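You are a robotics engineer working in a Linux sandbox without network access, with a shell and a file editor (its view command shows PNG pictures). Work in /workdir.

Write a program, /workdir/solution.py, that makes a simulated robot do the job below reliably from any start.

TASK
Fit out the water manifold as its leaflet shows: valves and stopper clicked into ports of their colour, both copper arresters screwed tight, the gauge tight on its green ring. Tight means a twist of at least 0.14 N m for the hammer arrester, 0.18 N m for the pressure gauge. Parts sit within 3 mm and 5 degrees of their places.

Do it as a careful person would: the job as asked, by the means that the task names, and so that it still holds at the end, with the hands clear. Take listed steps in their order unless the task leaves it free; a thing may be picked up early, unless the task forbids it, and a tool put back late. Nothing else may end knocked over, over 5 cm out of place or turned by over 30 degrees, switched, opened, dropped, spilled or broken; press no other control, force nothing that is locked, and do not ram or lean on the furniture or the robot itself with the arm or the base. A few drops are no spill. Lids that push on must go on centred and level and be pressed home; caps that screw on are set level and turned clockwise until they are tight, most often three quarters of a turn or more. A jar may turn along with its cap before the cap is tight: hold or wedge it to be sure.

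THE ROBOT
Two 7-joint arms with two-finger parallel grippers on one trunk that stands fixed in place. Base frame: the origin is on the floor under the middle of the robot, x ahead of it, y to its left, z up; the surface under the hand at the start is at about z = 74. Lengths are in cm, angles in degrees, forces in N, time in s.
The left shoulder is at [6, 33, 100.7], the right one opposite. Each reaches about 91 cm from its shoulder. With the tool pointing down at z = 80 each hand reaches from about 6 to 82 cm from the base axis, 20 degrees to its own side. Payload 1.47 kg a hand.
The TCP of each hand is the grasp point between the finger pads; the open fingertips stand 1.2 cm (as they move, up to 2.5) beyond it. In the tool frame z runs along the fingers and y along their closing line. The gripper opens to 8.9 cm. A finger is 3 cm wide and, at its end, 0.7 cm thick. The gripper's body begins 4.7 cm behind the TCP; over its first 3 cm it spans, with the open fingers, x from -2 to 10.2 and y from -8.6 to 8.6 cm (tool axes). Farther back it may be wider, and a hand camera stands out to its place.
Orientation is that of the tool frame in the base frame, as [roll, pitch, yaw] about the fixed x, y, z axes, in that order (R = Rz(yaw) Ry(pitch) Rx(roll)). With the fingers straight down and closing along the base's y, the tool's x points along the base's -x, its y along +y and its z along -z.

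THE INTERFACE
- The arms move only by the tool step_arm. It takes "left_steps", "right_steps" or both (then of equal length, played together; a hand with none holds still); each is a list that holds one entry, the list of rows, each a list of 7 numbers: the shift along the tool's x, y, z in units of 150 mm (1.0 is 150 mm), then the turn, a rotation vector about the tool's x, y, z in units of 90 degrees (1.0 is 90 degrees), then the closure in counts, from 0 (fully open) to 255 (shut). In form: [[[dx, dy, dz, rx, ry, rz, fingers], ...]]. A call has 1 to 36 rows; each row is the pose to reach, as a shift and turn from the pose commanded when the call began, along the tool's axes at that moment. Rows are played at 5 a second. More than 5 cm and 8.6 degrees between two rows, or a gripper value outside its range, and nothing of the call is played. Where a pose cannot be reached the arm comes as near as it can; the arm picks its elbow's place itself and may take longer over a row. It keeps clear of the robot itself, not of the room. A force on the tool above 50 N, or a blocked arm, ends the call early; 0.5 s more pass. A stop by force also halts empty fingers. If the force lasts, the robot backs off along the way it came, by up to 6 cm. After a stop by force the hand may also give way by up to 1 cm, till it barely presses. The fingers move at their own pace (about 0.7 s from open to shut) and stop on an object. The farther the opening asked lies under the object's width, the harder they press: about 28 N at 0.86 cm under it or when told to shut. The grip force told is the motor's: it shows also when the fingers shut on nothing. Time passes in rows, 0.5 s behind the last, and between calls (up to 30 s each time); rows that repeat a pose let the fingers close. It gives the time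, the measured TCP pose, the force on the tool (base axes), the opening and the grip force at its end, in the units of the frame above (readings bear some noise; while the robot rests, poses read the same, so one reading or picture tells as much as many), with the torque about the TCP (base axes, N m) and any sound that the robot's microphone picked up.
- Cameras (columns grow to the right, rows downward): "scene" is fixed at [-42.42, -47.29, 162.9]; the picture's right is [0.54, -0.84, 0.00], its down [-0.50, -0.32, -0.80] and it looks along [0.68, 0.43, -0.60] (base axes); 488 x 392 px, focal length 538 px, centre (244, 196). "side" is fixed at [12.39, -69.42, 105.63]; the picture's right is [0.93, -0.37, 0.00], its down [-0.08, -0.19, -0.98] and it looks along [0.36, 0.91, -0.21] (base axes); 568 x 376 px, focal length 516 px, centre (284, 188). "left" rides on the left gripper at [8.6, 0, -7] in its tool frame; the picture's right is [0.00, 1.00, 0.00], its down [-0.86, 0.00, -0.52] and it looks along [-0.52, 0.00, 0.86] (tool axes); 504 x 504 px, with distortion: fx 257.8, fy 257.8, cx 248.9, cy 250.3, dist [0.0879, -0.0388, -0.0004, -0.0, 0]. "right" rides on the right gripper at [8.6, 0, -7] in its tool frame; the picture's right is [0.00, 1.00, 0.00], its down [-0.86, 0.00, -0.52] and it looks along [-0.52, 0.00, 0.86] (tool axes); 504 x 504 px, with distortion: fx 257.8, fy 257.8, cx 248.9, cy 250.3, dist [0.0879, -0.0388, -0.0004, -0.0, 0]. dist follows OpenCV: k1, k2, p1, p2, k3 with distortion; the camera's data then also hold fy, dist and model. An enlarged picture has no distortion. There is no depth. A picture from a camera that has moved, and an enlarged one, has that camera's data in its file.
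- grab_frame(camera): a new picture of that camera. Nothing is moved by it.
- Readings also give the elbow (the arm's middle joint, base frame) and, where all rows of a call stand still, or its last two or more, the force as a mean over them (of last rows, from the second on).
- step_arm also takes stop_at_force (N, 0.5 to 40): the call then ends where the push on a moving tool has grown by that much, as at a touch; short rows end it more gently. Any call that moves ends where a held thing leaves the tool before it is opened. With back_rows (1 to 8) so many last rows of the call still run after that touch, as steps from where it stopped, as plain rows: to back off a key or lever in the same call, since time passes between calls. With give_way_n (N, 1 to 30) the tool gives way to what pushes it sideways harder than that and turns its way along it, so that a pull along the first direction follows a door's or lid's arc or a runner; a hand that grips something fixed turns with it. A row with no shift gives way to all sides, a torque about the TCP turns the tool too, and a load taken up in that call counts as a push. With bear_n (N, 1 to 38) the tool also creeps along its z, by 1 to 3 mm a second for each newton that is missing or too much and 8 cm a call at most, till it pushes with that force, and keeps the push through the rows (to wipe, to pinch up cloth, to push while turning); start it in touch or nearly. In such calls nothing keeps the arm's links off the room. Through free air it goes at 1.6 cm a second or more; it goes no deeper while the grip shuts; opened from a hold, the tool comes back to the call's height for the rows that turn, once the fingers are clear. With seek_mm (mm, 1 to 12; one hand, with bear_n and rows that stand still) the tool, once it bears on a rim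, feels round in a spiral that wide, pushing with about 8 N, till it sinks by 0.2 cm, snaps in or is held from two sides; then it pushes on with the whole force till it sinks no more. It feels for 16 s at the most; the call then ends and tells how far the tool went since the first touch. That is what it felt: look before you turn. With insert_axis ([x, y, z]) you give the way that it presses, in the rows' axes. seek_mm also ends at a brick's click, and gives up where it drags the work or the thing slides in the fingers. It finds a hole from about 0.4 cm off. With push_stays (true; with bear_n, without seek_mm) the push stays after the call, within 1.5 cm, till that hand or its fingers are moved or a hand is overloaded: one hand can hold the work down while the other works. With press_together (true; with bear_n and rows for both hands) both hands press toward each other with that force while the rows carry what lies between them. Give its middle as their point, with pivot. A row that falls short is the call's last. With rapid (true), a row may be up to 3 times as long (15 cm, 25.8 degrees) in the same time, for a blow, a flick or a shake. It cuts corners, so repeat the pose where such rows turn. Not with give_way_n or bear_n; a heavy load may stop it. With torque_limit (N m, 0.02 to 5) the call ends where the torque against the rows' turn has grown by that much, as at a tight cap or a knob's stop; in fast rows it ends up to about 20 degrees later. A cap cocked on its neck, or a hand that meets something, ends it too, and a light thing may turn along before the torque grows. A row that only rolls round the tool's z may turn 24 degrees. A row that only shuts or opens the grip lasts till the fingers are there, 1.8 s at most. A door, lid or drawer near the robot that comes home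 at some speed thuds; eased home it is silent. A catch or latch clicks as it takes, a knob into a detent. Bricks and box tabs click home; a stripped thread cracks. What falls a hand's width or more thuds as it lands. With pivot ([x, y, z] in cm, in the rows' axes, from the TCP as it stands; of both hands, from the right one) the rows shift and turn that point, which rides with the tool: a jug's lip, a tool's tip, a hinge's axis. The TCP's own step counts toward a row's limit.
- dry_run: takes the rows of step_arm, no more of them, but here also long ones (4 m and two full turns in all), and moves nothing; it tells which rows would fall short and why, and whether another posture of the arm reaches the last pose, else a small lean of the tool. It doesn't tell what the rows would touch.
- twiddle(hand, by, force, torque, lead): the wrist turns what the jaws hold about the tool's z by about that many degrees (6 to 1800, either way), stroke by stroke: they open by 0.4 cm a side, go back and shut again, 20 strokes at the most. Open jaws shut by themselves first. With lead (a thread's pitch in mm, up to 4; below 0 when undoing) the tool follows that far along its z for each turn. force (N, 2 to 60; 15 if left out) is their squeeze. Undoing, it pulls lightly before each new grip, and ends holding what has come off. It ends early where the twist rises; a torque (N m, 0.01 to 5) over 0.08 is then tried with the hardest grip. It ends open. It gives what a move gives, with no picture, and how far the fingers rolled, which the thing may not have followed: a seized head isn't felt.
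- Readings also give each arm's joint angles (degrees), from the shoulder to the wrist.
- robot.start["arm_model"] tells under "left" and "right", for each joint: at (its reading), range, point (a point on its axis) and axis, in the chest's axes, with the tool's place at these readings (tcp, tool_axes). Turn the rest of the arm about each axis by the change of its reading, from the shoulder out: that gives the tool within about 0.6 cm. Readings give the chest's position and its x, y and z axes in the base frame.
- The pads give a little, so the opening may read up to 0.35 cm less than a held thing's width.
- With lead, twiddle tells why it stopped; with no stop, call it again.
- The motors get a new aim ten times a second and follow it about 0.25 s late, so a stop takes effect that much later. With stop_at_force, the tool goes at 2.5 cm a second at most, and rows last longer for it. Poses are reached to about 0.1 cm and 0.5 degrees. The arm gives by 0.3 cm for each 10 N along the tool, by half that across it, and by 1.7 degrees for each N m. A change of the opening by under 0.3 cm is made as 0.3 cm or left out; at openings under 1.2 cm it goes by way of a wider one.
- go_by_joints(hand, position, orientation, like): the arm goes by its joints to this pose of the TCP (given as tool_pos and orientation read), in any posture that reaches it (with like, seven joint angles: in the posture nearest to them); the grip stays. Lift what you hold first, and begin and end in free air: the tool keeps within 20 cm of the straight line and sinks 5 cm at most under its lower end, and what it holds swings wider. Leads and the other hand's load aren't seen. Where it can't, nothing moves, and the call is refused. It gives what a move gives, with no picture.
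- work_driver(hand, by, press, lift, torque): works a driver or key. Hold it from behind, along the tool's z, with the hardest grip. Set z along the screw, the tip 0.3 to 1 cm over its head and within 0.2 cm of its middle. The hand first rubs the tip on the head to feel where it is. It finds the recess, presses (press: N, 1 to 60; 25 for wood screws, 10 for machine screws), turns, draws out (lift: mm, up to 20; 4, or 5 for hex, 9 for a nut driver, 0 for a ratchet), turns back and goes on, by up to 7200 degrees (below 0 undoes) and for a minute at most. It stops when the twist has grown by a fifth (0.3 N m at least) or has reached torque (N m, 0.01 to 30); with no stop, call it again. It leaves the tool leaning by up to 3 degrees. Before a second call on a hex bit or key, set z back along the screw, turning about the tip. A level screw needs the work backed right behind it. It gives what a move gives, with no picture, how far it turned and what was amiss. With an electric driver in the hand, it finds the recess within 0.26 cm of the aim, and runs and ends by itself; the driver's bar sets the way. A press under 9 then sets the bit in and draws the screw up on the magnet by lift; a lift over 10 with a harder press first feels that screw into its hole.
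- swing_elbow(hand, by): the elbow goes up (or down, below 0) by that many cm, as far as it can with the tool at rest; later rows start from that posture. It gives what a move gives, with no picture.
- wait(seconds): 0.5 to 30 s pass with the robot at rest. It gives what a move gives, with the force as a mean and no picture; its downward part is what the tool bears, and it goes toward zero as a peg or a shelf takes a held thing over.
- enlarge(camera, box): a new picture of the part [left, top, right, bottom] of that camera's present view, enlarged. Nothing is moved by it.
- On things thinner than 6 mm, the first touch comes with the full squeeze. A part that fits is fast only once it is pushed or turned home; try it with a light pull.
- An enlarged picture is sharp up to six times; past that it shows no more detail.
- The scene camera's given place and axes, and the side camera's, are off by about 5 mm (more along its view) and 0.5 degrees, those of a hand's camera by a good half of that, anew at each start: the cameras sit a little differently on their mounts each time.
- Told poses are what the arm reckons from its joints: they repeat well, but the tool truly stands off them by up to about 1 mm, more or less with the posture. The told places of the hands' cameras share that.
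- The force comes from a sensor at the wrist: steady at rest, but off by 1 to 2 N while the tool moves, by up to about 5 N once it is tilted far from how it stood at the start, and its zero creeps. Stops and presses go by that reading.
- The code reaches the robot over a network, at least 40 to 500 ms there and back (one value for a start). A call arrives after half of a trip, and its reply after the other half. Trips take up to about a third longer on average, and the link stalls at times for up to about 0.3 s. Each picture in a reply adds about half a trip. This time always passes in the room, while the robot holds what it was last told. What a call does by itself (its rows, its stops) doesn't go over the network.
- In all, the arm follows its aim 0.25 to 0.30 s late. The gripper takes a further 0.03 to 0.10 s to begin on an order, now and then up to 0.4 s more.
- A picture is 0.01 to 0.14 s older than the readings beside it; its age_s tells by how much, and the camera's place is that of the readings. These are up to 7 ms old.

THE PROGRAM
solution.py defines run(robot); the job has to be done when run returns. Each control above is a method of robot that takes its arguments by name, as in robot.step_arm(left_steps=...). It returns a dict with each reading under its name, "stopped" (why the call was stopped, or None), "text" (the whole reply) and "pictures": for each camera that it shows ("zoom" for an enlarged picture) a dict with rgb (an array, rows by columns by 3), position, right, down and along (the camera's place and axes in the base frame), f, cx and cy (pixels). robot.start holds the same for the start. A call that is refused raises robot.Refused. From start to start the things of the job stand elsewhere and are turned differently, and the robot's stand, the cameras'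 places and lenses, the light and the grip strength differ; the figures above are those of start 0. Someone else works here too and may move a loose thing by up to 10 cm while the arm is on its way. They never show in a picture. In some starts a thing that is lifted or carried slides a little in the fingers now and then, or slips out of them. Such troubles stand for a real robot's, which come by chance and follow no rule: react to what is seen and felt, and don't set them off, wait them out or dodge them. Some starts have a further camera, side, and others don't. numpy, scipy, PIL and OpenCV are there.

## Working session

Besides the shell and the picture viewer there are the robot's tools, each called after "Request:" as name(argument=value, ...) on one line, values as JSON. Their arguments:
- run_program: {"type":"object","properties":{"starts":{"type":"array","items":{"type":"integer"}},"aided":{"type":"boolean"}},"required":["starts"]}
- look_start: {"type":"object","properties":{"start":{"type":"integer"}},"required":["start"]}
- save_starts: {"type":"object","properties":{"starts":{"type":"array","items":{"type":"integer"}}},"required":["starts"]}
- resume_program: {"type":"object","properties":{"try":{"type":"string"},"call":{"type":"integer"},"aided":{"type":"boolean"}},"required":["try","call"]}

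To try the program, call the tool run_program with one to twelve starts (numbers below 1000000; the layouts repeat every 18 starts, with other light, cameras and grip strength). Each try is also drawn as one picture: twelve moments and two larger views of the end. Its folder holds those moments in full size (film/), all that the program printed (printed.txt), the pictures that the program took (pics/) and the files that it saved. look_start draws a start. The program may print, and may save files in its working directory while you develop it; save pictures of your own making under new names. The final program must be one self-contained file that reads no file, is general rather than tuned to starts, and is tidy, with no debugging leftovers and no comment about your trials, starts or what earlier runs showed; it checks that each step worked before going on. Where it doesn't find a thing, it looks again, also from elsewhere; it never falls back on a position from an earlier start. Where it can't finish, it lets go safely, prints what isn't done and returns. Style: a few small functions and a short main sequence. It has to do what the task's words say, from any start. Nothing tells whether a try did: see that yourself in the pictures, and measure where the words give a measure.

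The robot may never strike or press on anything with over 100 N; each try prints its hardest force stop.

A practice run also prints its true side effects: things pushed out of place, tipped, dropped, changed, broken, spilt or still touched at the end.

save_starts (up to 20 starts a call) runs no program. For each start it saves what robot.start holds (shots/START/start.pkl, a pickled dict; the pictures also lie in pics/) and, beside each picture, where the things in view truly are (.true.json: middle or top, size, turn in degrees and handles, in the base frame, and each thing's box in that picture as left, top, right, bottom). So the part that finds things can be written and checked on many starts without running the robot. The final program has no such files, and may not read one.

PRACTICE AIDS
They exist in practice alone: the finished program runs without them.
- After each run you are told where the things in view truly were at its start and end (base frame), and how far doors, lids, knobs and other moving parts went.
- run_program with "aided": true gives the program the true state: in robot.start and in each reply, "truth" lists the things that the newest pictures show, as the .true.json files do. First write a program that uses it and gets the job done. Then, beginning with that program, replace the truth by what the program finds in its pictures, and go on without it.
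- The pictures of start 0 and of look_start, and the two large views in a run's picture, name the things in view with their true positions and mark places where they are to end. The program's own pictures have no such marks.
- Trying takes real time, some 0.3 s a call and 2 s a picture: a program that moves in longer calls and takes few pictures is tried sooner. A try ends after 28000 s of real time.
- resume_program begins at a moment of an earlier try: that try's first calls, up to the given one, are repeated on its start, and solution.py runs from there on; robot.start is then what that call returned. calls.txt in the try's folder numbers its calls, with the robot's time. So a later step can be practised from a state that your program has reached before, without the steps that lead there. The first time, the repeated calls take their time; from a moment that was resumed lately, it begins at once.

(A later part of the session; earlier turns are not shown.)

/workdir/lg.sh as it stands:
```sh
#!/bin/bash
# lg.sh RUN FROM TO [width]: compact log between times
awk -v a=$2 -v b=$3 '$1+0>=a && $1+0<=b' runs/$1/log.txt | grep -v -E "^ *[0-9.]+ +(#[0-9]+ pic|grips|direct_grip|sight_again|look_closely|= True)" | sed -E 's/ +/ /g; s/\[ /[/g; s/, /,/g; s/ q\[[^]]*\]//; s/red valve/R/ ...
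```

```bash
cd /workdir; ./lg.sh 022_start27 780 1016 190
```

```text
 780.6 #444 step l [-3.34 -2.32 11.65] [179.8,-0.2,0.0] w0.0 F[-2.9,1.7,13.3] T0.01 
 781.4 #445 step l [-3.33 -2.33 11.62] [179.8,-0.3,0.0] w0.0 F[-2.5,1.7,15.1] T0.01 
 782.3 #446 step l [-3.33 -2.37 11.58] [179.8,-0.3,0.0] w0.0 F[-3.5,2.2,18.2] T0.01 
 783.1 #447 step l [-3.34 -2.34 11.54] [179.8,-0.3,0.0] w0.0 F[-3.5,2.1,19.5] T0.01 
 784.0 #448 step l [-3.36 -2.18 11.13] [179.8,-0.2,0.1] w0.0 F[-2.6,3.4,16.1] T0.01 snap
 785.6 #449 step l [-3.71 -2.1 20.74] [179.9,-0.1,0.1] w0.0 F[-0.4,0.2,0.3] T0.01 
 785.6 = 82.62 (0.2s)
 785.6 fit ring [-3.4 -13.35 4.6 ]
 787.0 #450 go_b l [-14.76 -14.93 16.21] [-179.7,0.0,-29.8] w0.0 dq1 
 788.4 #451 step l [-14.76 -14.93 16.22] [-179.8,0.0,-29.8] w8.87 F[-0.6,0.8,0.2] T0.01 
 789.9 #453 go_b l [-21.74 -21.96 16.21] [-179.9,0.1,-60.0] w8.87 dq1 
 789.9 = <ring [-13.8 -22.9 0.42] [0.01 -0. 1. ] 0.97 err[-0.12 0.05 -0.03] tilt0/0> (0.7s)
 789.9 = [140]<left c60 [-12.6 -22.9 2.62] yaw0 tilt0 w2.7/4.1> (0.9s)
 789.9 = <left c60 [-12.6 -22.9 2.62] yaw0 tilt0 w2.7/4.1> (0.0s)
 789.9 pick <left c60 [-12.6 -22.9 2.62] yaw0 tilt0 w2.7/4.1> <ring [-13.8 -22.9 0.42] [0.01 -0. 1. ] 0.97 err[-0.12 0.05 -0.03] tilt0/0>
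 792.7 #455 step l [-21.71 -21.92 16.21] [-179.9,0.1,-59.9] w4.03 F[-0.3,0.7,0.1] T0.01 
 794.5 #456 go_b l [-12.62 -22.94 13.12] [-179.9,0.2,-0.1] w4.03 dq1 
 794.5 prior score [0.93] [array([0.93])]
 794.5 prior score [0.96] [array([0.96])]
 794.5 fit <ring [-13.72 -22.96 0.5 ] [0. -0.01 1. ] 0.96 err[-0.04 -0.01 0.04] tilt1/0>
 799.7 #458 step l [-12.59 -22.94 2.59] [-179.9,0.2,-0.3] w4.03 F[-0.9,0.3,0.2] T0.02 saf6 
 800.9 #459 step l [-12.58 -22.96 2.6 ] [-179.9,0.2,0.2] w0.0 F[-0.7,0.5,0.2] T0.01 
 800.9 PRINT ring,attempt 1: the ring was not gripped well
 802.5 #460 step l [-12.64 -22.87 13.14] [-179.9,0.2,0.2] w0.0 F[0.0,0.5,0.1] T0.01 
 804.8 #461 go_b l [-25.06 23.24 44.11] [180.0,-0.3,0.3] w0.0 dq0 
 806.5 #462 go_b r [-15.55 -42.53 22.33] [179.9,0.0,-29.8] w8.87 dq1 
 808.7 #464 go_b r [-13.01 -33.05 22.31] [179.8,0.1,-0.2] w8.87 dq1 
 811.6 #466 go_b r [-12.5 -39.84 17.23] [-179.9,0.1,-0.1] w8.87 dq0 
 813.1 #468 go_b r [-15.18 -49.42 17.24] [-179.9,0.0,-30.3] w8.87 dq0 
 814.9 #470 go_b r [-13.51 -46.12 17.29] [179.8,0.0,-30.2] w8.87 dq0 
 817.0 #472 go_b r [-11.01 -36.66 17.26] [179.9,0.0,-0.3] w8.87 dq0 
 819.3 #474 go_b r [-10.98 -41.74 17.27] [-180.0,0.0,-0.3] w8.87 dq0 
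 821.5 #476 go_b r [-13.52 -51.19 17.26] [-179.9,0.1,-29.8] w8.87 dq0 
 824.7 #478 go_b r [-12.32 -31.8 21.71] [179.9,-0.1,30.0] w8.87 dq1 
 826.2 #480 go_b r [-21.31 -22.8 21.75] [179.7,-0.3,60.0] w8.87 dq1 
 828.7 #482 go_b r [-12.91 -28.66 16.35] [179.9,0.0,30.1] w8.87 dq0 
 830.1 #484 go_b r [-14.17 -37.27 16.26] [-179.8,0.0,-0.1] w8.87 dq0 
 830.1 = <ring [-9.25 -30.83 0.4 ] [0. 0.01 1. ] 0.96 err[0.02 0.02 -0.05] tilt1/0> (0.6s)
 830.1 = [126]<right c66 [-8.05 -30.83 2.6 ] yaw0 tilt0 w2.7/4.1> (0.6s)
 830.1 = <right c66 [-8.05 -30.83 2.6 ] yaw0 tilt0 w2.7/4.1> (0.0s)
 830.1 pick <right c66 [-8.05 -30.83 2.6 ] yaw0 tilt0 w2.7/4.1> <ring [-9.25 -30.83 0.4 ] [0. 0.01 1. ] 0.96 err[0.02 0.02 -0.05] tilt1/0>
 832.5 #486 step r [-14.14 -37.22 16.27] [-180.0,0.0,0.1] w4.09 F[-1.0,-0.8,0.2] T0.0 
 834.5 #487 go_b r [-8.12 -30.9 13.08] [-180.0,0.0,0.1] w4.09 dq5 
 834.5 prior score [0.93] [array([0.93])]
 834.5 prior score [0.95] [array([0.95])]
 834.5 fit <ring [-9.19 -30.86 0.49] [0. 0.01 1. ] 0.95 err[0.08 -0.01 0.04] tilt1/0>
 840.4 #489 step r [-8. -30.84 2.63] [-180.0,0.0,0.1] w4.09 F[-1.2,-1.0,0.3] T0.0 saf6 
 841.7 #490 step r [-8. -30.84 2.62] [-180.0,0.0,0.1] w2.68 F[-1.0,-1.0,0.4] T0.0 
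 843.1 #491 step r [-8.05 -30.86 4.65] [-180.0,0.0,0.1] w2.68 F[-1.0,-0.7,0.3] T0.0 saf12 
 844.5 #492 step r [-8.07 -30.84 13.03] [-180.0,0.0,0.1] w2.68 F[-1.2,-1.1,0.0] T0.01 
 844.5 insert right <ring [-3.4 -13.35 5. ] [0. 0. 1.] 1.00 err[5.98 17.5 -5.95] tilt0/0>
 846.8 #493 go_b r [-2.23 -13.51 18.19] [179.9,-0.3,0.1] w2.68 dq1 
 846.8 sight_held right
 848.8 #494 go_b l [-20.63 3.93 36.95] [-174.5,5.1,-76.1] w0.0 dq0 
 850.5 #495 go_b l [-29.09 -13.56 24.05] [179.7,30.1,-179.9] w0.0 dq2 
 852.0 #496 step l [-29.08 -13.58 24.08] [179.8,30.0,179.8] w8.87 F[-0.6,0.3,0.1] T-0.03 
 852.0 fit <ring [-3.55 -13.51 15.93] [-0. 0.01 1. ] 0.82 err[-0.07 -0.07 -0.13] tilt1/0>
 852.0 prior score [0.77] [array([0.75]),array([0.79])]
 852.0 HELD prior <ring [-3.41 -13.51 15.99] [-0. 0. 1.] 1.00 err[0.06 -0.07 -0.07] tilt0/0> seen <ring [-3.41 -13.51 15.99] [-0. 0. 1.] 1.00 err[0.06 -0.07 -0.07] tilt0/0>
 855.2 #499 go_b l [-24.99 23.24 44.11] [179.9,-0.3,0.1] w8.87 dq0 
 860.2 #500 step r [-2.19 -13.49 7.23] [179.9,-0.4,0.1] w2.68 F[0.9,-0.9,1.0] T0.01 saf4 
 862.0 #501 step r [-2.23 -13.35 7.18] [179.9,-0.4,0.1] w4.09 F[-0.9,-0.9,0.4] T0.01 
 863.6 #502 step r [-2.22 -13.38 17.65] [-180.0,-0.4,0.1] w4.09 F[-0.8,-0.9,0.1] T0.0 
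 863.6 fasten <ring [-3.4 -13.35 5. ] [0. 0. 1.] 1.00 err[0.08 0.2 -0.05] tilt0/0>
 863.6 shows_on_seat <ring [-3.4 -13.35 5. ] [0. 0. 1.] 1.00 err[0.08 0.2 -0.05] tilt0/0>
 864.9 #503 go_b r [-4.55 -13.42 20.94] [179.8,0.1,0.1] w4.09 dq2 
 866.1 #504 step r [-4.55 -13.41 20.86] [179.8,0.2,0.1] w8.84 F[-0.9,-0.8,0.4] T0.01 
 867.8 #506 go_b r [-15.46 -12.94 18.88] [179.8,-14.8,30.3] w8.84 dq2 
 867.8 prior score [0.85] [array([0.87]),array([0.82])]
 867.8 prior score [0.87] [array([0.88]),array([0.86])]
 867.8 fit <ring [-3.41 -13.51 5.06] [0.01 0.05 1. ] 0.87 err[0.07 0.04 0.01] tilt3/0>
 867.8 fit arrester [3.4 -8.05 4.6 ]
 869.4 #508 go_b r [-18.23 -18.58 15.16] [179.9,-14.8,30.1] w8.84 dq0 
 870.9 #510 go_b r [-25.98 -10.74 15.12] [-180.0,-15.1,60.0] w8.84 dq0 
 870.9 prior score [0.77] [array([0.71]),array([0.83])]
 870.9 prior score [0.82] [array([0.75]),array([0.88])]
 870.9 = <arrester [-16.74 -8.13 1.28] [-0.54 0.84 -0. ] 0.81 err[0.01 0.08 -0.08] tilt90/90> (0.8s)
 870.9 = [94]<right c7 [-17.02 -7.69 2.93] yaw123 tilt0 w2.5/3.9> (0.5s)
 870.9 = <right c45 [-17.35 -7.18 3.01] yaw-57 tilt45 w2.5/3.9> (0.3s)
 870.9 pick <right c45 [-17.35 -7.18 3.01] yaw-57 tilt45 w2.5/3.9> <arrester [-16.74 -8.13 1.28] [-0.54 0.84 -0. ] 0.81 err[0.01 0.08 -0.08] tilt90/90>
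 873.6 #512 step r [-25.96 -10.79 15.16] [179.9,-15.0,60.0] w3.89 F[-1.2,-0.8,0.3] T-0.03 
 877.2 #513 go_b r [-17.36 -7.18 13.55] [-179.8,-44.8,-57.5] w3.89 dq0 
 877.2 prior score [0.66] [array([0.66])]
 877.2 prior score [0.86] [array([0.86])]
 877.2 fit <arrester [-16.79 -8.23 1.15] [-0.53 0.84 0.11] 0.86 err[-0.05 -0.01 -0.31] tilt83/90>
 882.4 #515 step r [-17.32 -7.24 3.06] [-179.9,-44.9,-57.4] w3.89 F[-0.5,-1.9,0.8] T0.15 saf6 
 883.4 #516 step r [-17.32 -7.23 3.06] [-179.9,-44.9,-57.3] w2.48 F[-0.6,-1.7,0.8] T0.16 
 884.8 #517 step r [-17.32 -7.16 5.01] [-179.9,-44.8,-57.3] w2.36 F[-0.6,-2.0,-0.6] T0.16 saf12 
 886.3 #518 step r [-17.39 -7.21 13.5 ] [180.0,-44.8,-57.3] w2.36 F[-0.7,-2.1,-0.6] T0.18 
 886.3 insert right <arrester [3.4 -8.05 9.37] [0. 0. 1.] 1.00 err[19.78 0.7 -1.95] tilt0/91>
 888.1 #519 go_b r [-7.69 -11.54 17.44] [167.4,-0.9,-72.7] w2.36 dq0 
 890.0 #520 go_b r [4.29 -9.63 21.49] [-180.0,45.2,-60.0] w2.32 dq1 
 890.0 sight_held right
 892.3 #521 go_b l [-12.14 -0.12 41.42] [-179.9,-60.0,-60.2] w8.87 dq1 
 892.3 fit <arrester [2.57 -6.77 20.44] [-0.01 0.04 1. ] 0.68 err[-0.14 0.14 0.01] tilt3/2>
 892.3 prior score [0.32] [array([0.15]),array([0.49])]
 892.3 HELD prior <arrester [3.43 -8.12 20.37] [0. -0. 1.] 1.00 err[0.7 -1.17 -0.05] tilt0/2> seen <arrester [2.63 -6.74 20.44] [-0.02 0.04 1. ] 1.00 err[-0.08 0.18 0.01] tilt3/2>
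 895.4 #524 go_b l [-24.98 23.29 43.99] [180.0,0.0,0.1] w8.87 dq0 
 900.3 #525 step r [5.02 -10.77 11.82] [-179.6,47.5,-59.5] w2.32 F[-0.7,-0.9,0.1] T-0.11 saf4 STOP 
 904.5 #526 step r [5.54 -11.56 10.84] [179.9,48.0,-59.1] w0.0 F[1.5,-7.7,0.0] T-0.12 {'bear_n': 8,'seek_mm': 5} row 2 (right hand): it sank and bears again,or is held from two sides 
 904.5 PRINT arrester,attempt 1: the arrester slipped out of the fingers
 905.7 #527 step r [5.23 -11. 15.62] [179.9,48.3,-58.8] w0.0 F[-1.2,-1.0,0.1] T-0.16 stopped in row 3 (right hand): the held thing left the tool 
 907.7 #528 go_b r [-27.08 -5.69 17.19] [179.8,0.0,30.0] w0.0 dq2 
 909.1 #529 step r [-27.05 -5.69 17.18] [179.8,0.1,30.0] w8.87 F[-0.8,-1.0,0.5] T0.0 
 910.6 #531 go_b r [-36.72 -3.28 15.17] [179.9,-15.1,60.1] w8.87 dq3 
 910.6 = <arrester [-27.42 -2.24 1.29] [-0.49 -0.87 -0.01] 0.83 err[0.08 0.08 -0.06] tilt91/91> (1.0s)
 910.6 = [96]<right c7 [-27.67 -2.7 2.93] yaw61 tilt0 w2.5/3.9> (0.3s)
 910.6 = <right c47 [-27.97 -3.22 3.01] yaw61 tilt45 w2.5/3.9> (0.4s)
 910.6 pick <right c47 [-27.97 -3.22 3.01] yaw61 tilt45 w2.5/3.9> <arrester [-27.42 -2.24 1.29] [-0.49 -0.87 -0.01] 0.83 err[0.08 0.08 -0.06] tilt91/91>
 913.5 #533 step r [-36.66 -3.26 15.19] [-179.9,-15.0,60.0] w3.8 F[-0.9,-0.9,0.3] T-0.01 
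 915.5 #534 go_b r [-27.96 -3.21 13.47] [-179.8,-45.0,60.8] w3.8 dq2 
 915.5 prior score [0.73] [array([0.73])]
 915.5 prior score [0.85] [array([0.85])]
 915.5 fit <arrester [-27.37 -2.25 1.24] [-0.49 -0.87 0.11] 0.85 err[0.13 0.06 -0.2 ] tilt84/91>
 920.6 #536 step r [-27.97 -3.21 3.01] [-179.9,-45.1,60.8] w3.8 F[-1.3,-0.9,0.1] T-0.06 saf6 
 921.7 #537 step r [-27.98 -3.22 3.01] [-179.9,-45.1,60.8] w2.48 F[-1.2,-1.0,0.1] T-0.07 
 923.1 #538 step r [-27.97 -3.21 5.02] [-179.9,-45.0,60.8] w2.48 F[-1.3,-1.0,-1.2] T-0.06 saf12 
 924.6 #539 step r [-27.95 -3.23 13.55] [-179.9,-45.0,60.8] w2.48 F[-1.6,-0.9,-1.1] T-0.1 
 924.6 insert right <arrester [3.4 -8.05 9.37] [0. 0. 1.] 1.00 err[-0.02 0.1 -0.55] tilt0/0>
 924.6 REFUSED go_by_joints it found no way there; nothing moved
 926.2 #541 go_b r [-16.71 -2.54 16.31] [-154.3,-28.9,11.1] w2.48 dq5 
 927.5 #542 go_b r [-6.87 -4.65 22. ] [-145.5,-4.1,-22.2] w2.48 dq8 
 929.3 #543 go_b r [3.45 -9.82 21.43] [179.8,45.5,-90.3] w2.48 dq0 
 929.3 sight_held right
 932.2 #544 go_b l [7.19 5.18 43.43] [179.9,-14.8,30.0] w8.87 dq5 
 932.2 fit <arrester [3.41 -7.85 20.1 ] [0.01 0. 1. ] 0.64 err[-0.03 0.29 -0.03] tilt1/1>
 932.2 prior score [0.6] [array([0.63]),array([0.56])]
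 932.2 HELD prior <arrester [3.46 -8.08 20.32] [0. 0. 1.] 1.00 err[0.03 0.07 0.19] tilt0/1> seen <arrester [3.46 -8.08 20.32] [0. 0. 1.] 1.00 err[0.03 0.07 0.19] tilt0/1>
 935.0 #547 go_b l [-25.1 23.43 44.12] [179.9,-0.1,-0.1] w8.87 dq0 
 937.1 #548 step r [3.42 -9.72 19.02] [-179.9,45.5,-90.1] w2.48 F[-1.3,-0.8,0.5] T-0.12 saf4 STOP 
 938.5 #549 step r [3.43 -9.77 21.07] [-180.0,45.5,-90.2] w2.48 F[-1.3,-0.7,-1.2] T-0.13 saf12 
 939.8 #550 step r [3.42 -9.86 28.56] [180.0,45.4,-90.2] w2.48 F[-1.2,-1.0,-1.2] T-0.11 
 941.1 #551 go_b r [4.33 -9.52 21.49] [180.0,45.7,-60.0] w2.48 dq1 
 941.1 sight_held right
 944.2 #552 go_b l [-12.1 0.02 41.39] [-179.9,-59.8,-60.2] w8.87 dq1 
 944.2 fit <arrester [3.37 -7.99 20.2 ] [-0.02 0.03 1. ] 0.66 err[-0.04 0.13 -0.03] tilt2/0>
 944.2 prior score [0.61] [array([0.69]),array([0.52])]
 944.2 HELD prior <arrester [3.46 -8.01 20.39] [0. -0. 1.] 1.00 err[0.04 0.14 0.16] tilt0/0> seen <arrester [3.46 -8.01 20.39] [0. -0. 1.] 1.00 err[0.04 0.14 0.16] tilt0/0>
 947.2 #555 go_b l [-24.98 23.27 44.04] [-180.0,-0.1,0.1] w8.87 dq0 
 949.2 #556 step r [4.34 -9.56 19.02] [179.9,45.6,-60.1] w2.48 F[-0.9,-1.1,0.1] T-0.12 saf4 STOP 
 950.7 #557 step r [4.25 -9.53 21. ] [179.9,45.6,-60.2] w2.48 F[-0.9,-0.9,-1.3] T-0.12 saf12 
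 952.1 #558 step r [4.3 -9.54 28.55] [179.9,45.6,-60.1] w2.48 F[-1.0,-1.0,-1.0] T-0.13 
 952.1 PRINT arrester,attempt 2: the arrester did not go in
 952.1 lay_down right
 952.1 REFUSED go_by_joints it found no way there; nothing moved
 954.4 #560 go_b r [7.15 -17.59 14.49] [-155.1,2.2,-32.8] w2.48 dq0 
 954.4 REFUSED go_by_joints it found no way there; nothing moved
 955.9 #562 go_b r [4.76 -22.61 12.43] [-159.7,-23.9,-15.3] w2.48 dq2 
 957.2 #563 go_b r [-0.04 -26.26 13.52] [179.9,-44.3,14.9] w2.48 dq1 
 962.1 #564 step r [-0.04 -26.26 3.05] [179.9,-44.4,15.0] w2.48 F[-1.5,-1.2,-0.6] T0.09 saf4 
 963.1 #565 step r [-0.03 -26.26 3.06] [179.9,-44.4,15.0] w3.92 F[-1.3,-1.2,0.0] T0.1 
 964.9 #566 step r [-0.1 -26.29 13.55] [179.9,-44.4,14.9] w3.92 F[-1.2,-1.1,0.1] T0.08 
 966.4 #567 go_b r [-8.98 -27.78 13.85] [180.0,-30.0,29.9] w3.92 dq1 
 967.6 #568 step r [-8.99 -27.73 13.86] [-180.0,-29.9,30.2] w8.87 F[-0.9,-0.7,0.1] T0.02 
 969.5 #570 go_b r [5.1 -35.17 15.21] [180.0,-15.0,60.1] w8.87 dq3 
 969.5 = <arrester [1.12 -25.83 1.33] [-0.97 -0.26 0.01] 0.81 err[0.04 0.04 -0.03] tilt89/90> (1.0s)
 969.5 = [82]<right c7 [0.62 -25.97 2.99] yaw15 tilt0 w2.5/3.9> (0.3s)
 969.5 = <right c31 [0.04 -26.13 3.07] yaw15 tilt45 w2.5/3.9> (0.5s)
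 969.5 pick <right c31 [0.04 -26.13 3.07] yaw15 tilt45 w2.5/3.9> <arrester [1.12 -25.83 1.33] [-0.97 -0.26 0.01] 0.81 err[0.04 0.04 -0.03] tilt89/90>
 972.5 #572 step r [5.1 -35.13 15.24] [180.0,-15.0,60.0] w3.89 F[-1.0,-0.5,0.4] T-0.01 
 974.7 #573 go_b r [0.04 -26.16 13.59] [179.9,-44.9,15.1] w3.89 dq13 
 974.7 prior score [0.72] [array([0.72])]
 974.7 prior score [0.86] [array([0.86])]
 974.7 fit <arrester [1.15 -25.86 1.17] [-0.96 -0.25 0.11] 0.86 err[0.07 0.01 -0.28] tilt84/90>
 979.8 #575 step r [0.05 -26.16 3.07] [179.8,-44.9,15.2] w3.89 F[-1.2,-1.4,0.1] T0.12 saf6 
 981.0 #576 step r [0.05 -26.16 3.1 ] [179.8,-44.9,15.2] w2.48 F[-1.2,-1.4,0.3] T0.12 
 982.5 #577 step r [0.01 -26.2 4.99] [179.8,-44.8,15.2] w2.48 F[-1.3,-1.2,-1.0] T0.09 saf12 
 983.9 #578 step r [-0.07 -26.13 13.56] [179.9,-44.8,15.1] w2.48 F[-1.1,-1.4,-1.1] T0.12 
 983.9 insert right <arrester [3.4 -8.05 9.37] [0. 0. 1.] 1.00 err[-0.02 0.1 -0.55] tilt0/0>
 983.9 REFUSED go_by_joints it found no way there; nothing moved
 985.8 #580 go_b r [0.35 -15.43 15.95] [162.1,-31.9,63.4] w2.48 dq2 
 987.1 #581 go_b r [0.96 -12.52 19.99] [151.7,-6.0,97.9] w2.48 dq7 
 989.0 #582 go_b r [1.77 -7.53 21.53] [-179.8,44.3,165.1] w2.48 dq3 
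 989.0 sight_held right
 991.5 #583 go_b l [13.35 1.53 43.36] [180.0,-14.8,0.1] w8.87 dq0 
 991.5 fit <arrester [3.5 -7.93 20.33] [0.03 -0. 1. ] 0.58 err[0.05 0.12 0. ] tilt2/0>
 991.5 prior score [0.63] [array([0.63]),array([0.63])]
 991.5 HELD prior <arrester [3.44 -7.98 20.39] [-0. 0. 1.] 1.00 err[0.02 0.07 0.06] tilt0/0> seen <arrester [3.44 -7.98 20.39] [-0. 0. 1.] 1.00 err[0.02 0.07 0.06] tilt0/0>
 994.6 #586 go_b l [-25.05 23.27 44.01] [-179.9,0.0,0.2] w8.87 dq0 
 996.7 #587 step r [1.79 -7.58 18.95] [-179.9,44.4,164.9] w2.48 F[-1.0,-1.6,0.5] T0.19 saf4 STOP 
 998.2 #588 step r [1.72 -7.63 20.91] [-179.9,44.3,164.9] w2.48 F[-0.9,-1.5,-1.0] T0.17 saf12 
 999.4 #589 step r [1.79 -7.64 28.48] [-179.9,44.2,165.0] w2.48 F[-1.0,-1.4,-1.0] T0.17 
1001.7 #590 go_b r [2.97 -6.41 21.45] [-180.0,44.0,104.8] w2.48 dq0 
1001.7 sight_held right
1003.7 #591 go_b l [3.72 3.3 66.9 ] [165.4,-47.9,-20.1] w8.87 dq1 
1005.2 #592 go_b l [0.14 -21.43 43.23] [-179.9,-14.9,-60.0] w8.87 dq1 
1005.2 fit <arrester [3.54 -8.17 20.27] [0.02 -0.06 1. ] 0.70 err[0.1 -0.07 -0.06] tilt3/1>
1005.2 prior score [0.68] [array([0.82]),array([0.54])]
1005.2 HELD prior <arrester [3.41 -8.07 20.3 ] [0. -0. 1.] 1.00 err[-0.01 -0.02 -0.03] tilt0/1> seen <arrester [3.41 -8.07 20.3 ] [0. -0. 1.] 1.00 err[-0.01 -0.02 -0.03] tilt0/1>
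1007.8 #595 go_b l [15.45 11.42 57.14] [-149.3,-25.8,-48.6] w8.87 dq2 
1009.9 #596 go_b l [-25.02 23.29 44.05] [-179.9,-0.2,-0.1] w8.87 dq0 
1011.9 #597 step r [2.96 -6.37 18.95] [179.9,44.0,104.8] w2.48 F[-0.4,-1.9,0.5] T0.11 saf4 STOP 
1013.4 #598 step r [2.96 -6.36 21.01] [179.9,43.9,104.8] w2.48 F[-0.5,-2.0,-0.9] T0.1 saf12 
1015.3 #599 step r [2.8 -6.52 28.3 ] [179.8,44.3,105.3] w2.48 F[-0.5,-2.0,-0.8] T0.11 
1015.3 PRINT arrester,attempt 3: the arrester did not go in
1015.3 lay_down right
```

```bash
cd /workdir; ./lg.sh 022_start34 150 420 170
```

```text
 150.2 #91 step l [3.43 13.33 11.72] [-179.9,-0.1,0.2] w0.0 F[-1.7,0.7,9.6] T0.0 
 151.1 #92 step l [3.43 13.31 11.69] [-179.9,-0.1,0.2] w0.0 F[-2.5,1.0,11.3] T0.0 
 152.0 #93 step l [3.44 13.34 11.64] [-179.9,-0.2,0.2] w0.0 F[-2.8,0.3,12.5] T0.0 
 152.8 #94 step l [3.41 13.35 11.62] [-179.9,-0.4,0.2] w0.0 F[-2.3,0.7,13.9] T0.01 
 153.7 #95 step l [3.42 13.32 11.6 ] [-179.9,-0.4,0.2] w0.0 F[-2.7,0.7,15.1] T0.0 
 154.6 #96 step l [3.41 13.37 11.57] [180.0,-0.4,0.2] w0.0 F[-3.4,0.8,17.2] T0.0 
 155.5 #97 step l [3.42 13.36 11.55] [180.0,-0.4,0.2] w0.0 F[-3.8,0.8,18.5] T0.0 
 156.3 #98 step l [3.37 13.39 11.53] [180.0,-0.7,0.2] w0.0 F[-2.5,0.6,18.7] T0.01 
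 157.2 #99 step l [3.35 13.4 11.13] [180.0,-0.7,0.2] w0.0 F[0.2,0.5,14.9] T-0.01 snap
 158.9 #100 step l [2.95 13.39 20.17] [-180.0,0.2,0.2] w0.0 F[0.0,0.2,-0.2] T-0.01 
 158.9 = 82.66 (0.2s)
 158.9 fit R [3.4 8.15 4. ]
 160.8 #101 go_b l [-11.4 -0.87 17.24] [-179.8,0.1,-60.2] w0.0 dq1 
 162.2 #102 step l [-11.39 -0.86 17.2 ] [-179.9,0.1,-60.2] w8.88 F[-0.1,0.0,0.4] T0.0 
 164.2 #104 go_b l [-24.24 1.09 15.29] [-179.8,-15.0,-60.1] w8.88 dq4 
 164.2 prior score [0.48] [array([0.52]),array([0.45])]
 164.2 prior score [0.5] [array([0.52]),array([0.48])]
 164.2 = <R [-12.14 -4.58 1.41] [1. -0.04 0. ] 0.74 err[0.07 0.02 0.01] tilt90/90> (1.2s)
 164.2 = [61]<left c10 [-13.62 -5.3 3.06] yaw87 tilt0 w4.7/6.1> (0.6s)
 164.2 pick <left c10 [-13.62 -5.3 3.06] yaw87 tilt0 w4.7/6.1> <R [-12.14 -4.58 1.41] [1. -0.04 0. ] 0.74 err[0.07 0.02 0.01] tilt90/90>
 167.5 #106 step l [-24.16 1.09 15.29] [-179.9,-14.9,-60.1] w6.07 F[0.2,-0.1,-0.5] T-0.01 
 171.5 #107 go_b l [-13.54 -5.34 13.54] [-180.0,0.2,87.3] w6.07 dq1 
 171.5 prior score [0.73] [array([0.73])]
 171.5 prior score [0.81] [array([0.81])]
 171.5 fit <R [-12.21 -4.69 1.3 ] [1. -0.05 0.01] 0.81 err[0.01 -0.09 -0.12] tilt89/90>
 176.7 #109 step l [-13.6 -5.34 3.02] [-180.0,0.2,87.3] w6.07 F[0.0,-0.1,0.5] T0.0 saf6 
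 178.5 #110 step l [-13.59 -5.34 3.04] [-180.0,0.2,87.3] w4.62 F[-0.1,-0.1,0.4] T0.0 
 180.0 #111 step l [-13.63 -5.32 5.08] [-180.0,0.3,87.3] w4.62 F[0.3,-0.5,-0.3] T-0.01 saf12 
 181.4 #112 step l [-13.61 -5.31 13.51] [180.0,-0.1,87.3] w4.62 F[0.1,0.4,-0.5] T0.0 
 181.4 lay_down left
 185.6 #113 go_b l [-19.49 -27.24 13.57] [180.0,0.1,-89.6] w4.62 dq2 
 190.8 #114 step l [-19.54 -27.26 3.04] [-180.0,0.1,-90.2] w4.62 F[0.3,-0.3,0.3] T0.0 saf4 STOP 
 191.9 #115 step l [-19.54 -27.26 3.04] [-180.0,0.1,-90.2] w6.03 F[0.3,-0.2,0.1] T0.0 
 193.7 #116 step l [-19.53 -27.23 13.59] [-179.9,0.0,-90.2] w6.03 F[0.1,-0.1,0.9] T0.0 
 194.8 #117 step l [-19.53 -27.22 13.59] [-179.9,0.0,-90.2] w8.88 F[0.1,0.0,0.5] T0.0 
 196.8 #119 go_b l [-15.76 -17.81 13.92] [180.0,-30.2,-90.1] w8.88 dq2 
 196.8 = <R [-20.91 -27.63 1.4 ] [-1. -0. 0.01] 0.75 err[0.06 -0.06 0.08] tilt89/90> (0.9s)
 196.8 = [90]<left c7 [-19.47 -27.64 3.04] yaw-90 tilt0 w4.7/6.1> (0.3s)
 196.8 = <left c34 [-21.58 -27.63 3.14] yaw0 tilt45 w2.8/4.2> (0.4s)
 196.8 pick <left c34 [-21.58 -27.63 3.14] yaw0 tilt45 w2.8/4.2> <R [-20.91 -27.63 1.4 ] [-1. -0. 0.01] 0.75 err[0.06 -0.06 0.08] tilt89/90>
 199.6 #121 step l [-15.75 -17.82 13.83] [179.9,-30.1,-90.1] w4.22 F[1.0,0.2,-0.4] T-0.08 
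 204.1 #122 go_b l [-21.54 -27.68 13.57] [-179.8,-44.8,0.0] w4.22 dq1 
 204.1 prior score [0.69] [array([0.69])]
 204.1 prior score [0.8] [array([0.8])]
 204.1 fit <R [-20.92 -27.61 1.2 ] [-1. 0. -0.02] 0.80 err[0.05 -0.04 -0.07] tilt91/90>
 209.3 #124 step l [-21.54 -27.72 3.1 ] [-179.8,-44.8,-0.1] w4.22 F[0.1,-1.7,-2.1] T0.17 saf6 
 210.6 #125 step l [-21.56 -27.72 3.08] [-179.8,-44.8,-0.1] w2.63 F[0.1,-1.5,-2.0] T0.13 
 212.0 #126 step l [-21.53 -27.67 5.14] [-179.8,-44.7,-0.1] w2.63 F[0.3,-1.6,-2.4] T0.16 saf12 
 213.5 #127 step l [-21.57 -27.65 13.61] [-179.8,-44.7,-0.1] w2.63 F[0.3,-0.9,-2.4] T0.08 
 213.5 insert left <R [3.4 8.15 7.78] [0. 0. 1.] 1.00 err[-0.05 -5.19 -0.07] tilt0/0>
 215.9 #128 go_b l [-7.91 -12.14 17.83] [165.6,-5.3,49.3] w2.63 dq1 
 217.9 #129 go_b l [3.44 9.84 19.43] [179.8,44.3,89.9] w2.63 dq1 
 217.9 sight_held left
 220.4 #130 go_b r [-5.3 -6.79 39.29] [-179.8,-59.8,59.9] w8.88 dq2 
 220.4 fit <R [3.41 7.78 18.79] [-0.01 -0.02 1. ] 0.67 err[-0.02 -0.23 -0.05] tilt1/1>
 220.4 prior score [0.59] [array([0.64]),array([0.55])]
 220.4 HELD prior <R [3.43 8.12 18.74] [-0. -0. 1.] 1.00 err[-0.01 0.08 -0.11] tilt0/1> seen <R [3.43 8.12 18.74] [-0. -0. 1.] 1.00 err[-0.01 0.08 -0.11] tilt0/1>
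 223.7 #133 go_b r [-45.37 -42.24 44.02] [-180.0,-0.2,0.0] w8.88 dq0 
 228.7 #134 step l [3.43 9.87 9.67] [179.8,44.3,89.9] w2.63 F[0.7,0.0,-1.4] T-0.14 saf4 STOP 
 231.7 #135 step l [3.42 9.95 8.97] [179.2,45.2,88.9] w2.63 F[2.2,0.0,-0.3] T-0.18 {'bear_n': 8,'seek_mm': 5} row 2 (left hand): it sank and bears again,or is held from t
 232.7 #136 step l [3.41 9.94 8.96] [179.2,45.2,88.9] w4.03 F[1.8,0.2,-0.8] T-0.19 
 234.4 #137 step l [3.41 9.99 19.4 ] [179.3,45.1,89.0] w4.03 F[1.2,0.4,-1.2] T-0.15 
 234.4 fasten <R [3.4 8.15 7.78] [0. 0. 1.] 1.00 err[-0.05 0.01 -0.57] tilt0/1>
 234.4 press [3.4 8.15 8.67] 35
 235.8 #138 step l [3.47 9.97 19.51] [179.2,45.2,88.9] w0.0 F[1.4,-0.1,-0.9] T-0.17 
 237.9 #139 go_b l [2.76 8.15 22.31] [179.9,-15.2,-0.1] w0.0 dq1 
 243.0 #140 step l [2.78 8.15 12. ] [179.8,-15.2,0.0] w0.0 F[-0.4,0.0,0.5] T0.0 saf3 STOP 
 243.9 #141 step l [2.79 8.14 12. ] [179.8,-15.2,0.0] w0.0 F[-0.3,0.1,1.7] T0.0 
 244.7 #142 step l [2.79 8.14 12. ] [179.8,-15.3,0.0] w0.0 F[-1.8,0.5,4.4] T-0.01 
 245.6 #143 step l [2.79 8.14 12. ] [179.8,-15.3,0.0] w0.0 F[-2.4,0.4,5.6] T-0.01 
 246.5 #144 step l [2.77 8.1 11.99] [179.8,-15.4,0.0] w0.0 F[-2.4,0.4,7.2] T0.01 
 247.4 #145 step l [2.78 8.12 11.98] [179.7,-15.4,0.0] w0.0 F[-3.1,0.0,8.6] T0.02 
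 248.2 #146 step l [2.74 8.08 11.92] [179.7,-15.5,0.0] w0.0 F[-3.7,0.4,10.2] T0.0 
 249.1 #147 step l [2.71 8.09 11.87] [179.9,-15.1,0.0] w0.0 F[-3.9,0.3,11.2] T0.03 
 250.0 #148 step l [2.69 8.07 11.84] [179.9,-15.1,0.0] w0.0 F[-4.5,-0.1,13.0] T0.04 
 250.9 #149 step l [2.63 8.04 11.84] [179.8,-15.2,0.0] w0.0 F[-3.7,0.0,13.7] T0.02 
 251.8 #150 step l [2.63 8.04 11.83] [179.8,-15.3,0.0] w0.0 F[-4.1,0.2,15.0] T0.02 
 252.6 #151 step l [2.62 8.02 11.82] [179.8,-15.3,0.0] w0.0 F[-5.6,0.2,17.3] T0.02 
 253.5 #152 step l [2.59 8.01 11.81] [179.8,-15.5,0.0] w0.0 F[-4.6,0.7,18.1] T0.03 
 254.4 #153 step l [2.58 8.02 11.8 ] [179.8,-15.6,0.0] w0.0 F[-5.0,0.0,19.8] T0.05 
 255.3 #154 step l [2.56 8.02 11.79] [179.7,-15.6,0.0] w0.0 F[-5.5,0.1,21.3] T0.05 
 256.1 #155 step l [2.53 8.01 11.78] [179.7,-15.8,0.1] w0.0 F[-5.0,0.7,22.9] T0.04 
 257.0 #156 step l [2.52 8.01 11.77] [179.7,-15.8,0.1] w0.0 F[-5.7,0.8,23.9] T0.04 
 257.9 #157 step l [2.49 8.02 11.75] [179.7,-16.0,0.2] w0.0 F[-3.5,0.3,24.1] T0.07 
 258.8 #158 step l [2.48 8.02 11.74] [179.7,-16.1,0.1] w0.0 F[-4.9,0.7,26.4] T0.05 
 260.5 #159 step l [2.03 8.15 19.72] [-180.0,-14.8,0.0] w0.0 F[0.1,-0.1,-0.8] T0.0 
 260.5 = 82.95 (0.2s)
 260.5 = False (0.2s)
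 260.5 PRINT R,attempt 1: it is not home
 261.7 #160 go_b l [-3.08 0.74 20.22] [180.0,-14.9,0.0] w0.0 dq1 
 263.1 #161 step l [-3.11 0.73 20.17] [180.0,-14.8,-0.1] w8.88 F[0.0,-0.1,-0.3] T0.0 
 264.7 #163 go_b l [-2.98 15.57 20.18] [180.0,-14.8,-0.1] w8.88 dq2 
 264.7 = <R [3.37 8.18 8.26] [-0.03 0.01 1. ] 0.74 err[0.07 0.03 -0.08] tilt2/3> (1.3s)
 264.7 = [117]<left c0 [3.37 8.18 8.94] yaw45 tilt0 w2.8/4.2> (1.2s)
 264.7 = <left c0 [3.37 8.18 8.94] yaw45 tilt0 w2.8/4.2> (0.0s)
 264.7 pick <left c0 [3.37 8.18 8.94] yaw45 tilt0 w2.8/4.2> <R [3.37 8.18 8.26] [-0.03 0.01 1. ] 0.74 err[0.07 0.03 -0.08] tilt2/3>
 268.5 #165 step l [-2.93 15.52 20.14] [180.0,-14.8,-0.1] w4.29 F[0.2,-0.3,-0.6] T0.01 
 270.9 #166 go_b l [3.46 8.14 19.41] [179.7,0.1,44.8] w4.29 dq4 
 270.9 prior score [0.85] [array([0.85])]
 270.9 prior score [0.8] [array([0.8])]
 270.9 fit <R [3.34 8.21 8.32] [0.04 0.07 1. ] 0.80 err[-0.06 -0.04 -0.02] tilt5/3>
 276.1 #168 step l [3.38 8.15 8.91] [179.8,0.1,44.8] w4.29 F[-0.1,0.4,0.5] T0.0 saf6 
 277.6 #169 step l [3.37 8.15 8.94] [179.8,0.1,44.8] w2.59 F[0.0,0.5,0.9] T0.0 
 279.1 #170 step l [3.39 8.14 10.92] [179.8,0.1,44.8] w2.59 F[0.2,-0.1,-0.4] T-0.01 saf12 
 280.6 #171 step l [3.35 8.15 19.4 ] [179.8,0.1,44.8] w2.59 F[0.0,0.2,-0.2] T-0.01 
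 280.6 insert left <R [3.4 8.15 7.78] [0. 0. 1.] 1.00 err[-0.05 -5.19 -0.07] tilt0/0>
 282.3 #172 go_b l [3.38 8.1 19.42] [179.9,1.2,74.9] w2.59 dq4 
 282.3 sight_held left
 285.9 #173 go_b r [-7.77 -10.87 34.57] [180.0,30.0,-119.8] w8.88 dq0 
 285.9 fit <R [3.3 7.99 18.69] [-0. -0.01 1. ] 0.64 err[-0.05 -0.04 -0.15] tilt1/0>
 285.9 prior score [0.63] [array([0.54]),array([0.72])]
 285.9 HELD prior <R [3.38 8.09 18.75] [-0. 0. 1.] 1.00 err[0.03 0.04 -0.09] tilt0/0> seen <R [3.38 8.09 18.75] [-0. 0. 1.] 1.00 err[0.03 0.04 -0.09] tilt0/0>
 290.2 #176 go_b r [-45.37 -42.29 44.01] [180.0,0.0,-0.1] w8.88 dq0 
 295.3 #177 step l [3.47 8.21 9.56] [179.9,1.2,74.9] w2.59 F[1.0,0.2,0.7] T-0.01 saf4 STOP 
 298.8 #178 step l [3.45 8.16 8.98] [179.7,1.1,74.9] w2.59 F[-0.4,0.2,0.8] T-0.01 {'bear_n': 8,'seek_mm': 5} row 2 (left hand): it sank and bears again,or is held from tw
 299.9 #179 step l [3.45 8.17 8.97] [179.7,1.1,74.9] w4.0 F[-0.3,0.1,0.5] T-0.01 
 301.7 #180 step l [3.44 8.21 19.51] [179.6,1.1,74.9] w4.0 F[-0.1,0.5,0.3] T-0.01 
 301.7 fasten <R [3.4 8.15 7.78] [0. 0. 1.] 1.00 err[-0.05 0.01 -0.67] tilt0/1>
 301.7 press [3.4 8.15 8.67] 35
 302.9 #181 step l [3.43 8.22 19.5 ] [179.7,1.1,74.9] w0.0 F[0.2,0.4,0.3] T0.0 
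 305.2 #182 go_b l [2.76 8.18 22.32] [179.9,-15.0,0.0] w0.0 dq1 
 310.4 #183 step l [2.79 8.1 11.99] [179.8,-14.9,0.1] w0.0 F[-0.5,0.1,0.0] T-0.01 saf3 STOP 
 311.2 #184 step l [2.8 8.1 11.99] [179.8,-15.0,0.1] w0.0 F[-0.2,0.2,1.4] T-0.02 
 312.1 #185 step l [2.8 8.1 11.99] [179.8,-15.0,0.1] w0.0 F[-1.5,0.5,4.2] T-0.01 
 312.9 #186 step l [2.81 8.09 11.99] [179.8,-15.0,0.1] w0.0 F[-2.1,0.7,5.4] T-0.01 
 313.8 #187 step l [2.83 8.05 11.98] [179.7,-15.1,0.1] w0.0 F[-2.5,0.1,7.5] T0.0 
 314.7 #188 step l [2.84 8.06 11.98] [179.7,-15.1,0.1] w0.0 F[-2.9,0.4,8.5] T-0.01 
 315.6 #189 step l [2.77 8.02 11.93] [179.7,-15.2,0.1] w0.0 F[-3.8,0.1,10.3] T0.0 
 316.4 #190 step l [2.81 7.99 11.92] [179.7,-15.2,0.1] w0.0 F[-4.1,0.1,11.9] T0.01 
 317.3 #191 step l [2.73 8.05 11.88] [179.7,-15.2,0.1] w0.0 F[-4.5,0.3,12.6] T0.0 
 318.2 #192 step l [2.69 8.01 11.81] [179.7,-15.3,0.1] w0.0 F[-4.7,0.3,13.8] T0.02 
 319.1 #193 step l [2.64 8.03 11.79] [179.7,-15.3,0.1] w0.0 F[-4.6,0.4,14.9] T0.01 
 319.9 #194 step l [2.61 8.02 11.78] [179.7,-15.4,0.1] w0.0 F[-5.2,0.9,16.3] T0.01 
 320.8 #195 step l [2.61 8.02 11.76] [179.7,-15.4,0.1] w0.0 F[-6.1,0.8,18.4] T0.01 
 321.7 #196 step l [2.58 8.02 11.75] [179.7,-15.6,0.1] w0.0 F[-5.3,1.2,19.2] T0.01 
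 322.6 #197 step l [2.54 8.07 11.73] [179.6,-15.7,0.1] w0.0 F[-6.1,0.9,21.2] T0.02 
 323.4 #198 step l [2.5 8.09 11.72] [179.6,-15.8,0.1] w0.0 F[-4.7,0.7,21.5] T0.03 
 324.3 #199 step l [2.49 8.09 11.71] [179.6,-15.9,0.1] w0.0 F[-5.0,1.0,22.8] T0.02 
 325.2 #200 step l [2.48 8.08 11.71] [179.6,-16.1,0.2] w0.0 F[-4.3,1.2,24.4] T0.03 
 326.1 #201 step l [2.47 8.08 11.7 ] [179.6,-16.1,0.2] w0.0 F[-5.1,1.3,25.7] T0.03 
 327.7 #202 step l [1.92 8.16 19.75] [179.8,-14.9,0.1] w0.0 F[0.3,-0.3,-1.1] T0.01 
 327.7 = 82.91 (0.2s)
 327.7 fit R [3.4 -2.25 4. ]
 329.7 #203 go_b l [-28.04 -5.65 17.17] [-179.8,0.0,-0.2] w0.0 dq2 
 331.2 #204 step l [-27.94 -5.63 17.19] [-179.8,0.1,-0.2] w8.88 F[0.0,0.3,0.3] T0.0 
 333.1 #206 go_b l [-35.87 4.52 15.25] [-180.0,-15.2,-0.1] w8.88 dq1 
 333.1 = <R [-25.43 -0.48 1.4 ] [0.22 0.98 0.03] 0.74 err[0.08 0.05 0.05] tilt88/90> (1.0s)
 333.1 = [98]<left c27 [-25.75 -1.88 2.5 ] yaw-13 tilt0 w4.7/5.5> (0.4s)
 333.1 = <left c111 [-25.25 0.29 3.81] yaw-103 tilt45 w2.8/3.2> (0.4s)
 333.1 pick <left c111 [-25.25 0.29 3.81] yaw-103 tilt45 w2.8/3.2> <R [-25.43 -0.48 1.4 ] [0.22 0.98 0.03] 0.74 err[0.08 0.05 0.05] tilt88/90>
 336.1 #208 step l [-35.86 4.52 15.25] [-179.9,-15.0,-0.1] w3.18 F[0.5,0.0,-0.8] T-0.01 
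 340.4 #209 go_b l [-25.18 0.27 14.29] [-179.7,-44.9,-102.7] w3.18 dq5 
 340.4 prior score [0.73] [array([0.73])]
 340.4 prior score [0.8] [array([0.8])]
 340.4 fit <R [-25.47 -0.64 1.31] [0.23 0.97 -0.03] 0.80 err[0.02 -0.11 0.06] tilt92/90>
 345.6 #211 step l [-25.24 0.24 3.75] [-179.8,-44.9,-102.7] w3.18 F[1.3,0.0,-0.4] T-0.14 saf6 
 346.8 #212 step l [-25.25 0.24 3.76] [-179.8,-44.9,-102.7] w2.63 F[1.4,-0.1,-0.3] T-0.15 
 348.2 #213 step l [-25.17 0.27 5.82] [-179.8,-44.8,-102.7] w2.63 F[1.3,-0.1,-1.3] T-0.15 saf12 
 349.7 #214 step l [-25.21 0.29 14.29] [-179.8,-44.8,-102.7] w2.63 F[1.3,0.0,-1.1] T-0.16 
 349.7 insert left <R [3.4 -2.25 7.78] [0. 0. 1.] 1.00 err[0.13 -10.39 -0.47] tilt0/3>
 351.8 #215 go_b l [-15.8 -5.39 17.44] [-171.0,-4.4,-135.3] w2.63 dq0 
 354.6 #216 go_b l [1.68 -3.9 19.59] [-180.0,43.0,-135.1] w2.63 dq0 
 354.6 sight_held left
 356.5 #217 go_b r [-23.55 -35.48 38.08] [-166.5,21.4,-31.1] w8.88 dq2 
 358.4 #218 go_b r [3.15 -27.84 28.37] [-179.9,45.0,-89.9] w8.88 dq2 
 358.4 fit <R [3.53 -2.15 18.69] [0.04 0.05 1. ] 0.44 err[0.1 0.05 -0.05] tilt3/2>
 358.4 prior score [0.41] [array([0.23]),array([0.58])]
 358.4 HELD prior <R [3.37 -2.23 18.73] [0. 0. 1.] 1.00 err[0. 0.03 -0.02] tilt0/2> seen <R [3.37 -2.23 18.73] [0. 0. 1.] 1.00 err[0. 0.03 -0.02] tilt0/2>
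 361.3 #221 go_b r [-23.77 -35.44 38.01] [-167.1,21.0,-30.7] w8.88 dq1 
 363.3 #222 go_b r [-45.4 -42.28 43.99] [-180.0,0.2,0.1] w8.88 dq0 
 368.3 #223 step l [1.76 -3.84 9.83] [-179.8,43.1,-134.9] w2.63 F[-0.8,-0.9,-0.7] T-0.03 saf4 STOP 
 372.7 #224 step l [1.75 -3.87 8.88] [-179.7,44.2,-134.0] w2.63 F[-0.4,-0.5,-0.1] T-0.05 {'bear_n': 8,'seek_mm': 5} row 2 (left hand): it sank and bears again,or is held 
 374.0 #225 step l [1.74 -3.86 8.87] [-179.7,44.2,-134.0] w4.03 F[-0.9,-0.5,-1.4] T-0.03 
 375.7 #226 step l [1.77 -3.91 19.3 ] [-179.8,44.1,-134.1] w4.03 F[-1.1,-0.4,-1.7] T-0.06 
 375.7 fasten <R [3.4 -2.25 7.78] [0. 0. 1.] 1.00 err[0.03 -0.09 -0.67] tilt0/1>
 375.7 press [3.4 -2.25 8.67] 35
 377.1 #227 step l [1.75 -3.82 19.32] [-179.7,44.2,-134.0] w0.0 F[-0.7,-0.4,-1.2] T-0.03 
 380.0 #228 go_b l [2.77 -2.16 22.33] [179.9,-15.0,0.1] w0.0 dq1 
 385.2 #229 step l [2.74 -2.21 12. ] [180.0,-15.0,0.0] w0.0 F[0.0,-0.1,0.2] T-0.02 saf3 STOP 
 386.0 #230 step l [2.74 -2.21 12. ] [180.0,-15.0,0.0] w0.0 F[-0.2,0.0,1.3] T-0.01 
 386.9 #231 step l [2.74 -2.21 12. ] [179.9,-15.0,0.0] w0.0 F[-1.4,0.6,4.0] T-0.02 
 387.7 #232 step l [2.74 -2.23 12. ] [179.9,-15.0,0.0] w0.0 F[-1.9,0.5,4.9] T-0.01 
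 388.6 #233 step l [2.74 -2.23 12. ] [179.9,-15.1,0.0] w0.0 F[-2.2,0.4,7.1] T-0.02 
 389.5 #234 step l [2.69 -2.28 11.96] [179.9,-15.2,0.0] w0.0 F[-2.7,0.2,8.1] T0.0 
 390.3 #235 step l [2.73 -2.3 11.95] [179.8,-15.2,0.0] w0.0 F[-3.2,0.6,10.4] T-0.01 
 391.2 #236 step l [2.61 -2.31 11.9 ] [179.8,-15.3,0.0] w0.0 F[-3.2,0.5,10.5] T0.01 
 392.0 #237 step l [2.61 -2.3 11.88] [179.8,-15.3,0.0] w0.0 F[-3.7,0.6,12.1] T0.0 
 392.9 #238 step l [2.54 -2.32 11.82] [179.8,-15.3,0.0] w0.0 F[-4.4,1.0,12.7] T-0.01 
 393.8 #239 step l [2.54 -2.34 11.81] [179.7,-15.3,0.0] w0.0 F[-5.3,1.2,14.6] T-0.01 
 394.6 #240 step l [2.47 -2.33 11.77] [179.7,-15.5,0.0] w0.0 F[-3.3,0.1,14.5] T0.02 
 395.5 #241 step l [2.45 -2.33 11.77] [179.6,-15.6,0.1] w0.0 F[-4.0,0.5,16.8] T0.02 
 396.4 #242 step l [2.44 -2.33 11.76] [179.6,-15.6,0.0] w0.0 F[-4.5,0.7,17.9] T0.01 
 397.2 #243 step l [2.43 -2.36 11.75] [179.6,-15.6,0.0] w0.0 F[-5.9,1.1,20.0] T0.0 
 398.1 #244 step l [2.42 -2.34 11.77] [179.5,-15.9,0.1] w0.0 F[-4.2,0.7,20.4] T0.02 
 399.0 #245 step l [2.4 -2.34 11.76] [179.5,-15.9,0.1] w0.0 F[-4.5,0.6,21.4] T0.03 
 399.9 #246 step l [2.37 -2.34 11.74] [179.4,-16.2,0.1] w0.0 F[-1.8,0.0,22.5] T0.04 
 400.7 #247 step l [2.36 -2.35 11.69] [179.5,-16.1,0.1] w0.0 F[-3.9,1.3,24.3] T0.02 
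 402.4 #248 step l [1.91 -2.04 19.8 ] [179.9,-15.0,0.0] w0.0 F[0.5,-0.2,-0.8] T0.0 
 402.4 = 82.90 (0.2s)
 402.4 fit stopper [3.4 2.95 4. ]
 404.7 #249 go_b l [-18.48 17.44 17.1 ] [-180.0,0.0,60.1] w0.0 dq2 
 406.2 #250 step l [-18.45 17.45 17.12] [-179.9,0.0,60.0] w8.88 F[0.1,0.3,0.3] T-0.01 
 408.7 #252 go_b l [-27.91 20.06 17.02] [179.8,0.0,90.0] w8.88 dq2 
 408.7 = <stopper [-21.02 25.5 1.24] [0.66 0.75 0.04] 0.71 err[-0.02 -0.03 0.01] tilt88/90> (0.9s)
 408.7 = [56]<left c7 [-20.75 25.8 2.91] yaw49 tilt0 w2.4/3.8> (0.3s)
 408.7 pick <left c7 [-20.75 25.8 2.91] yaw49 tilt0 w2.4/3.8> <stopper [-21.02 25.5 1.24] [0.66 0.75 0.04] 0.71 err[-0.02 -0.03 0.01] tilt88/90>
 411.1 #254 step l [-27.9 20.07 17.03] [179.8,0.0,90.0] w3.89 F[0.1,0.0,0.2] T-0.01 
 413.2 #255 go_b l [-20.71 25.76 13.36] [-179.9,0.1,49.0] w3.89 dq9 
 413.2 prior score [0.66] [array([0.66])]
 413.2 prior score [0.69] [array([0.69])]
 413.2 fit <stopper [-20.99 25.43 1.07] [0.67 0.74 0.03] 0.69 err[-0. -0.08 -0.16] tilt88/90>
 418.3 #257 step l [-20.71 25.78 2.83] [-179.9,0.1,49.0] w3.89 F[0.2,0.3,0.8] T-0.01 saf6 
 419.6 #258 step l [-20.68 25.79 2.92] [-179.9,0.0,49.0] w2.44 F[0.3,0.4,0.4] T-0.01 
```

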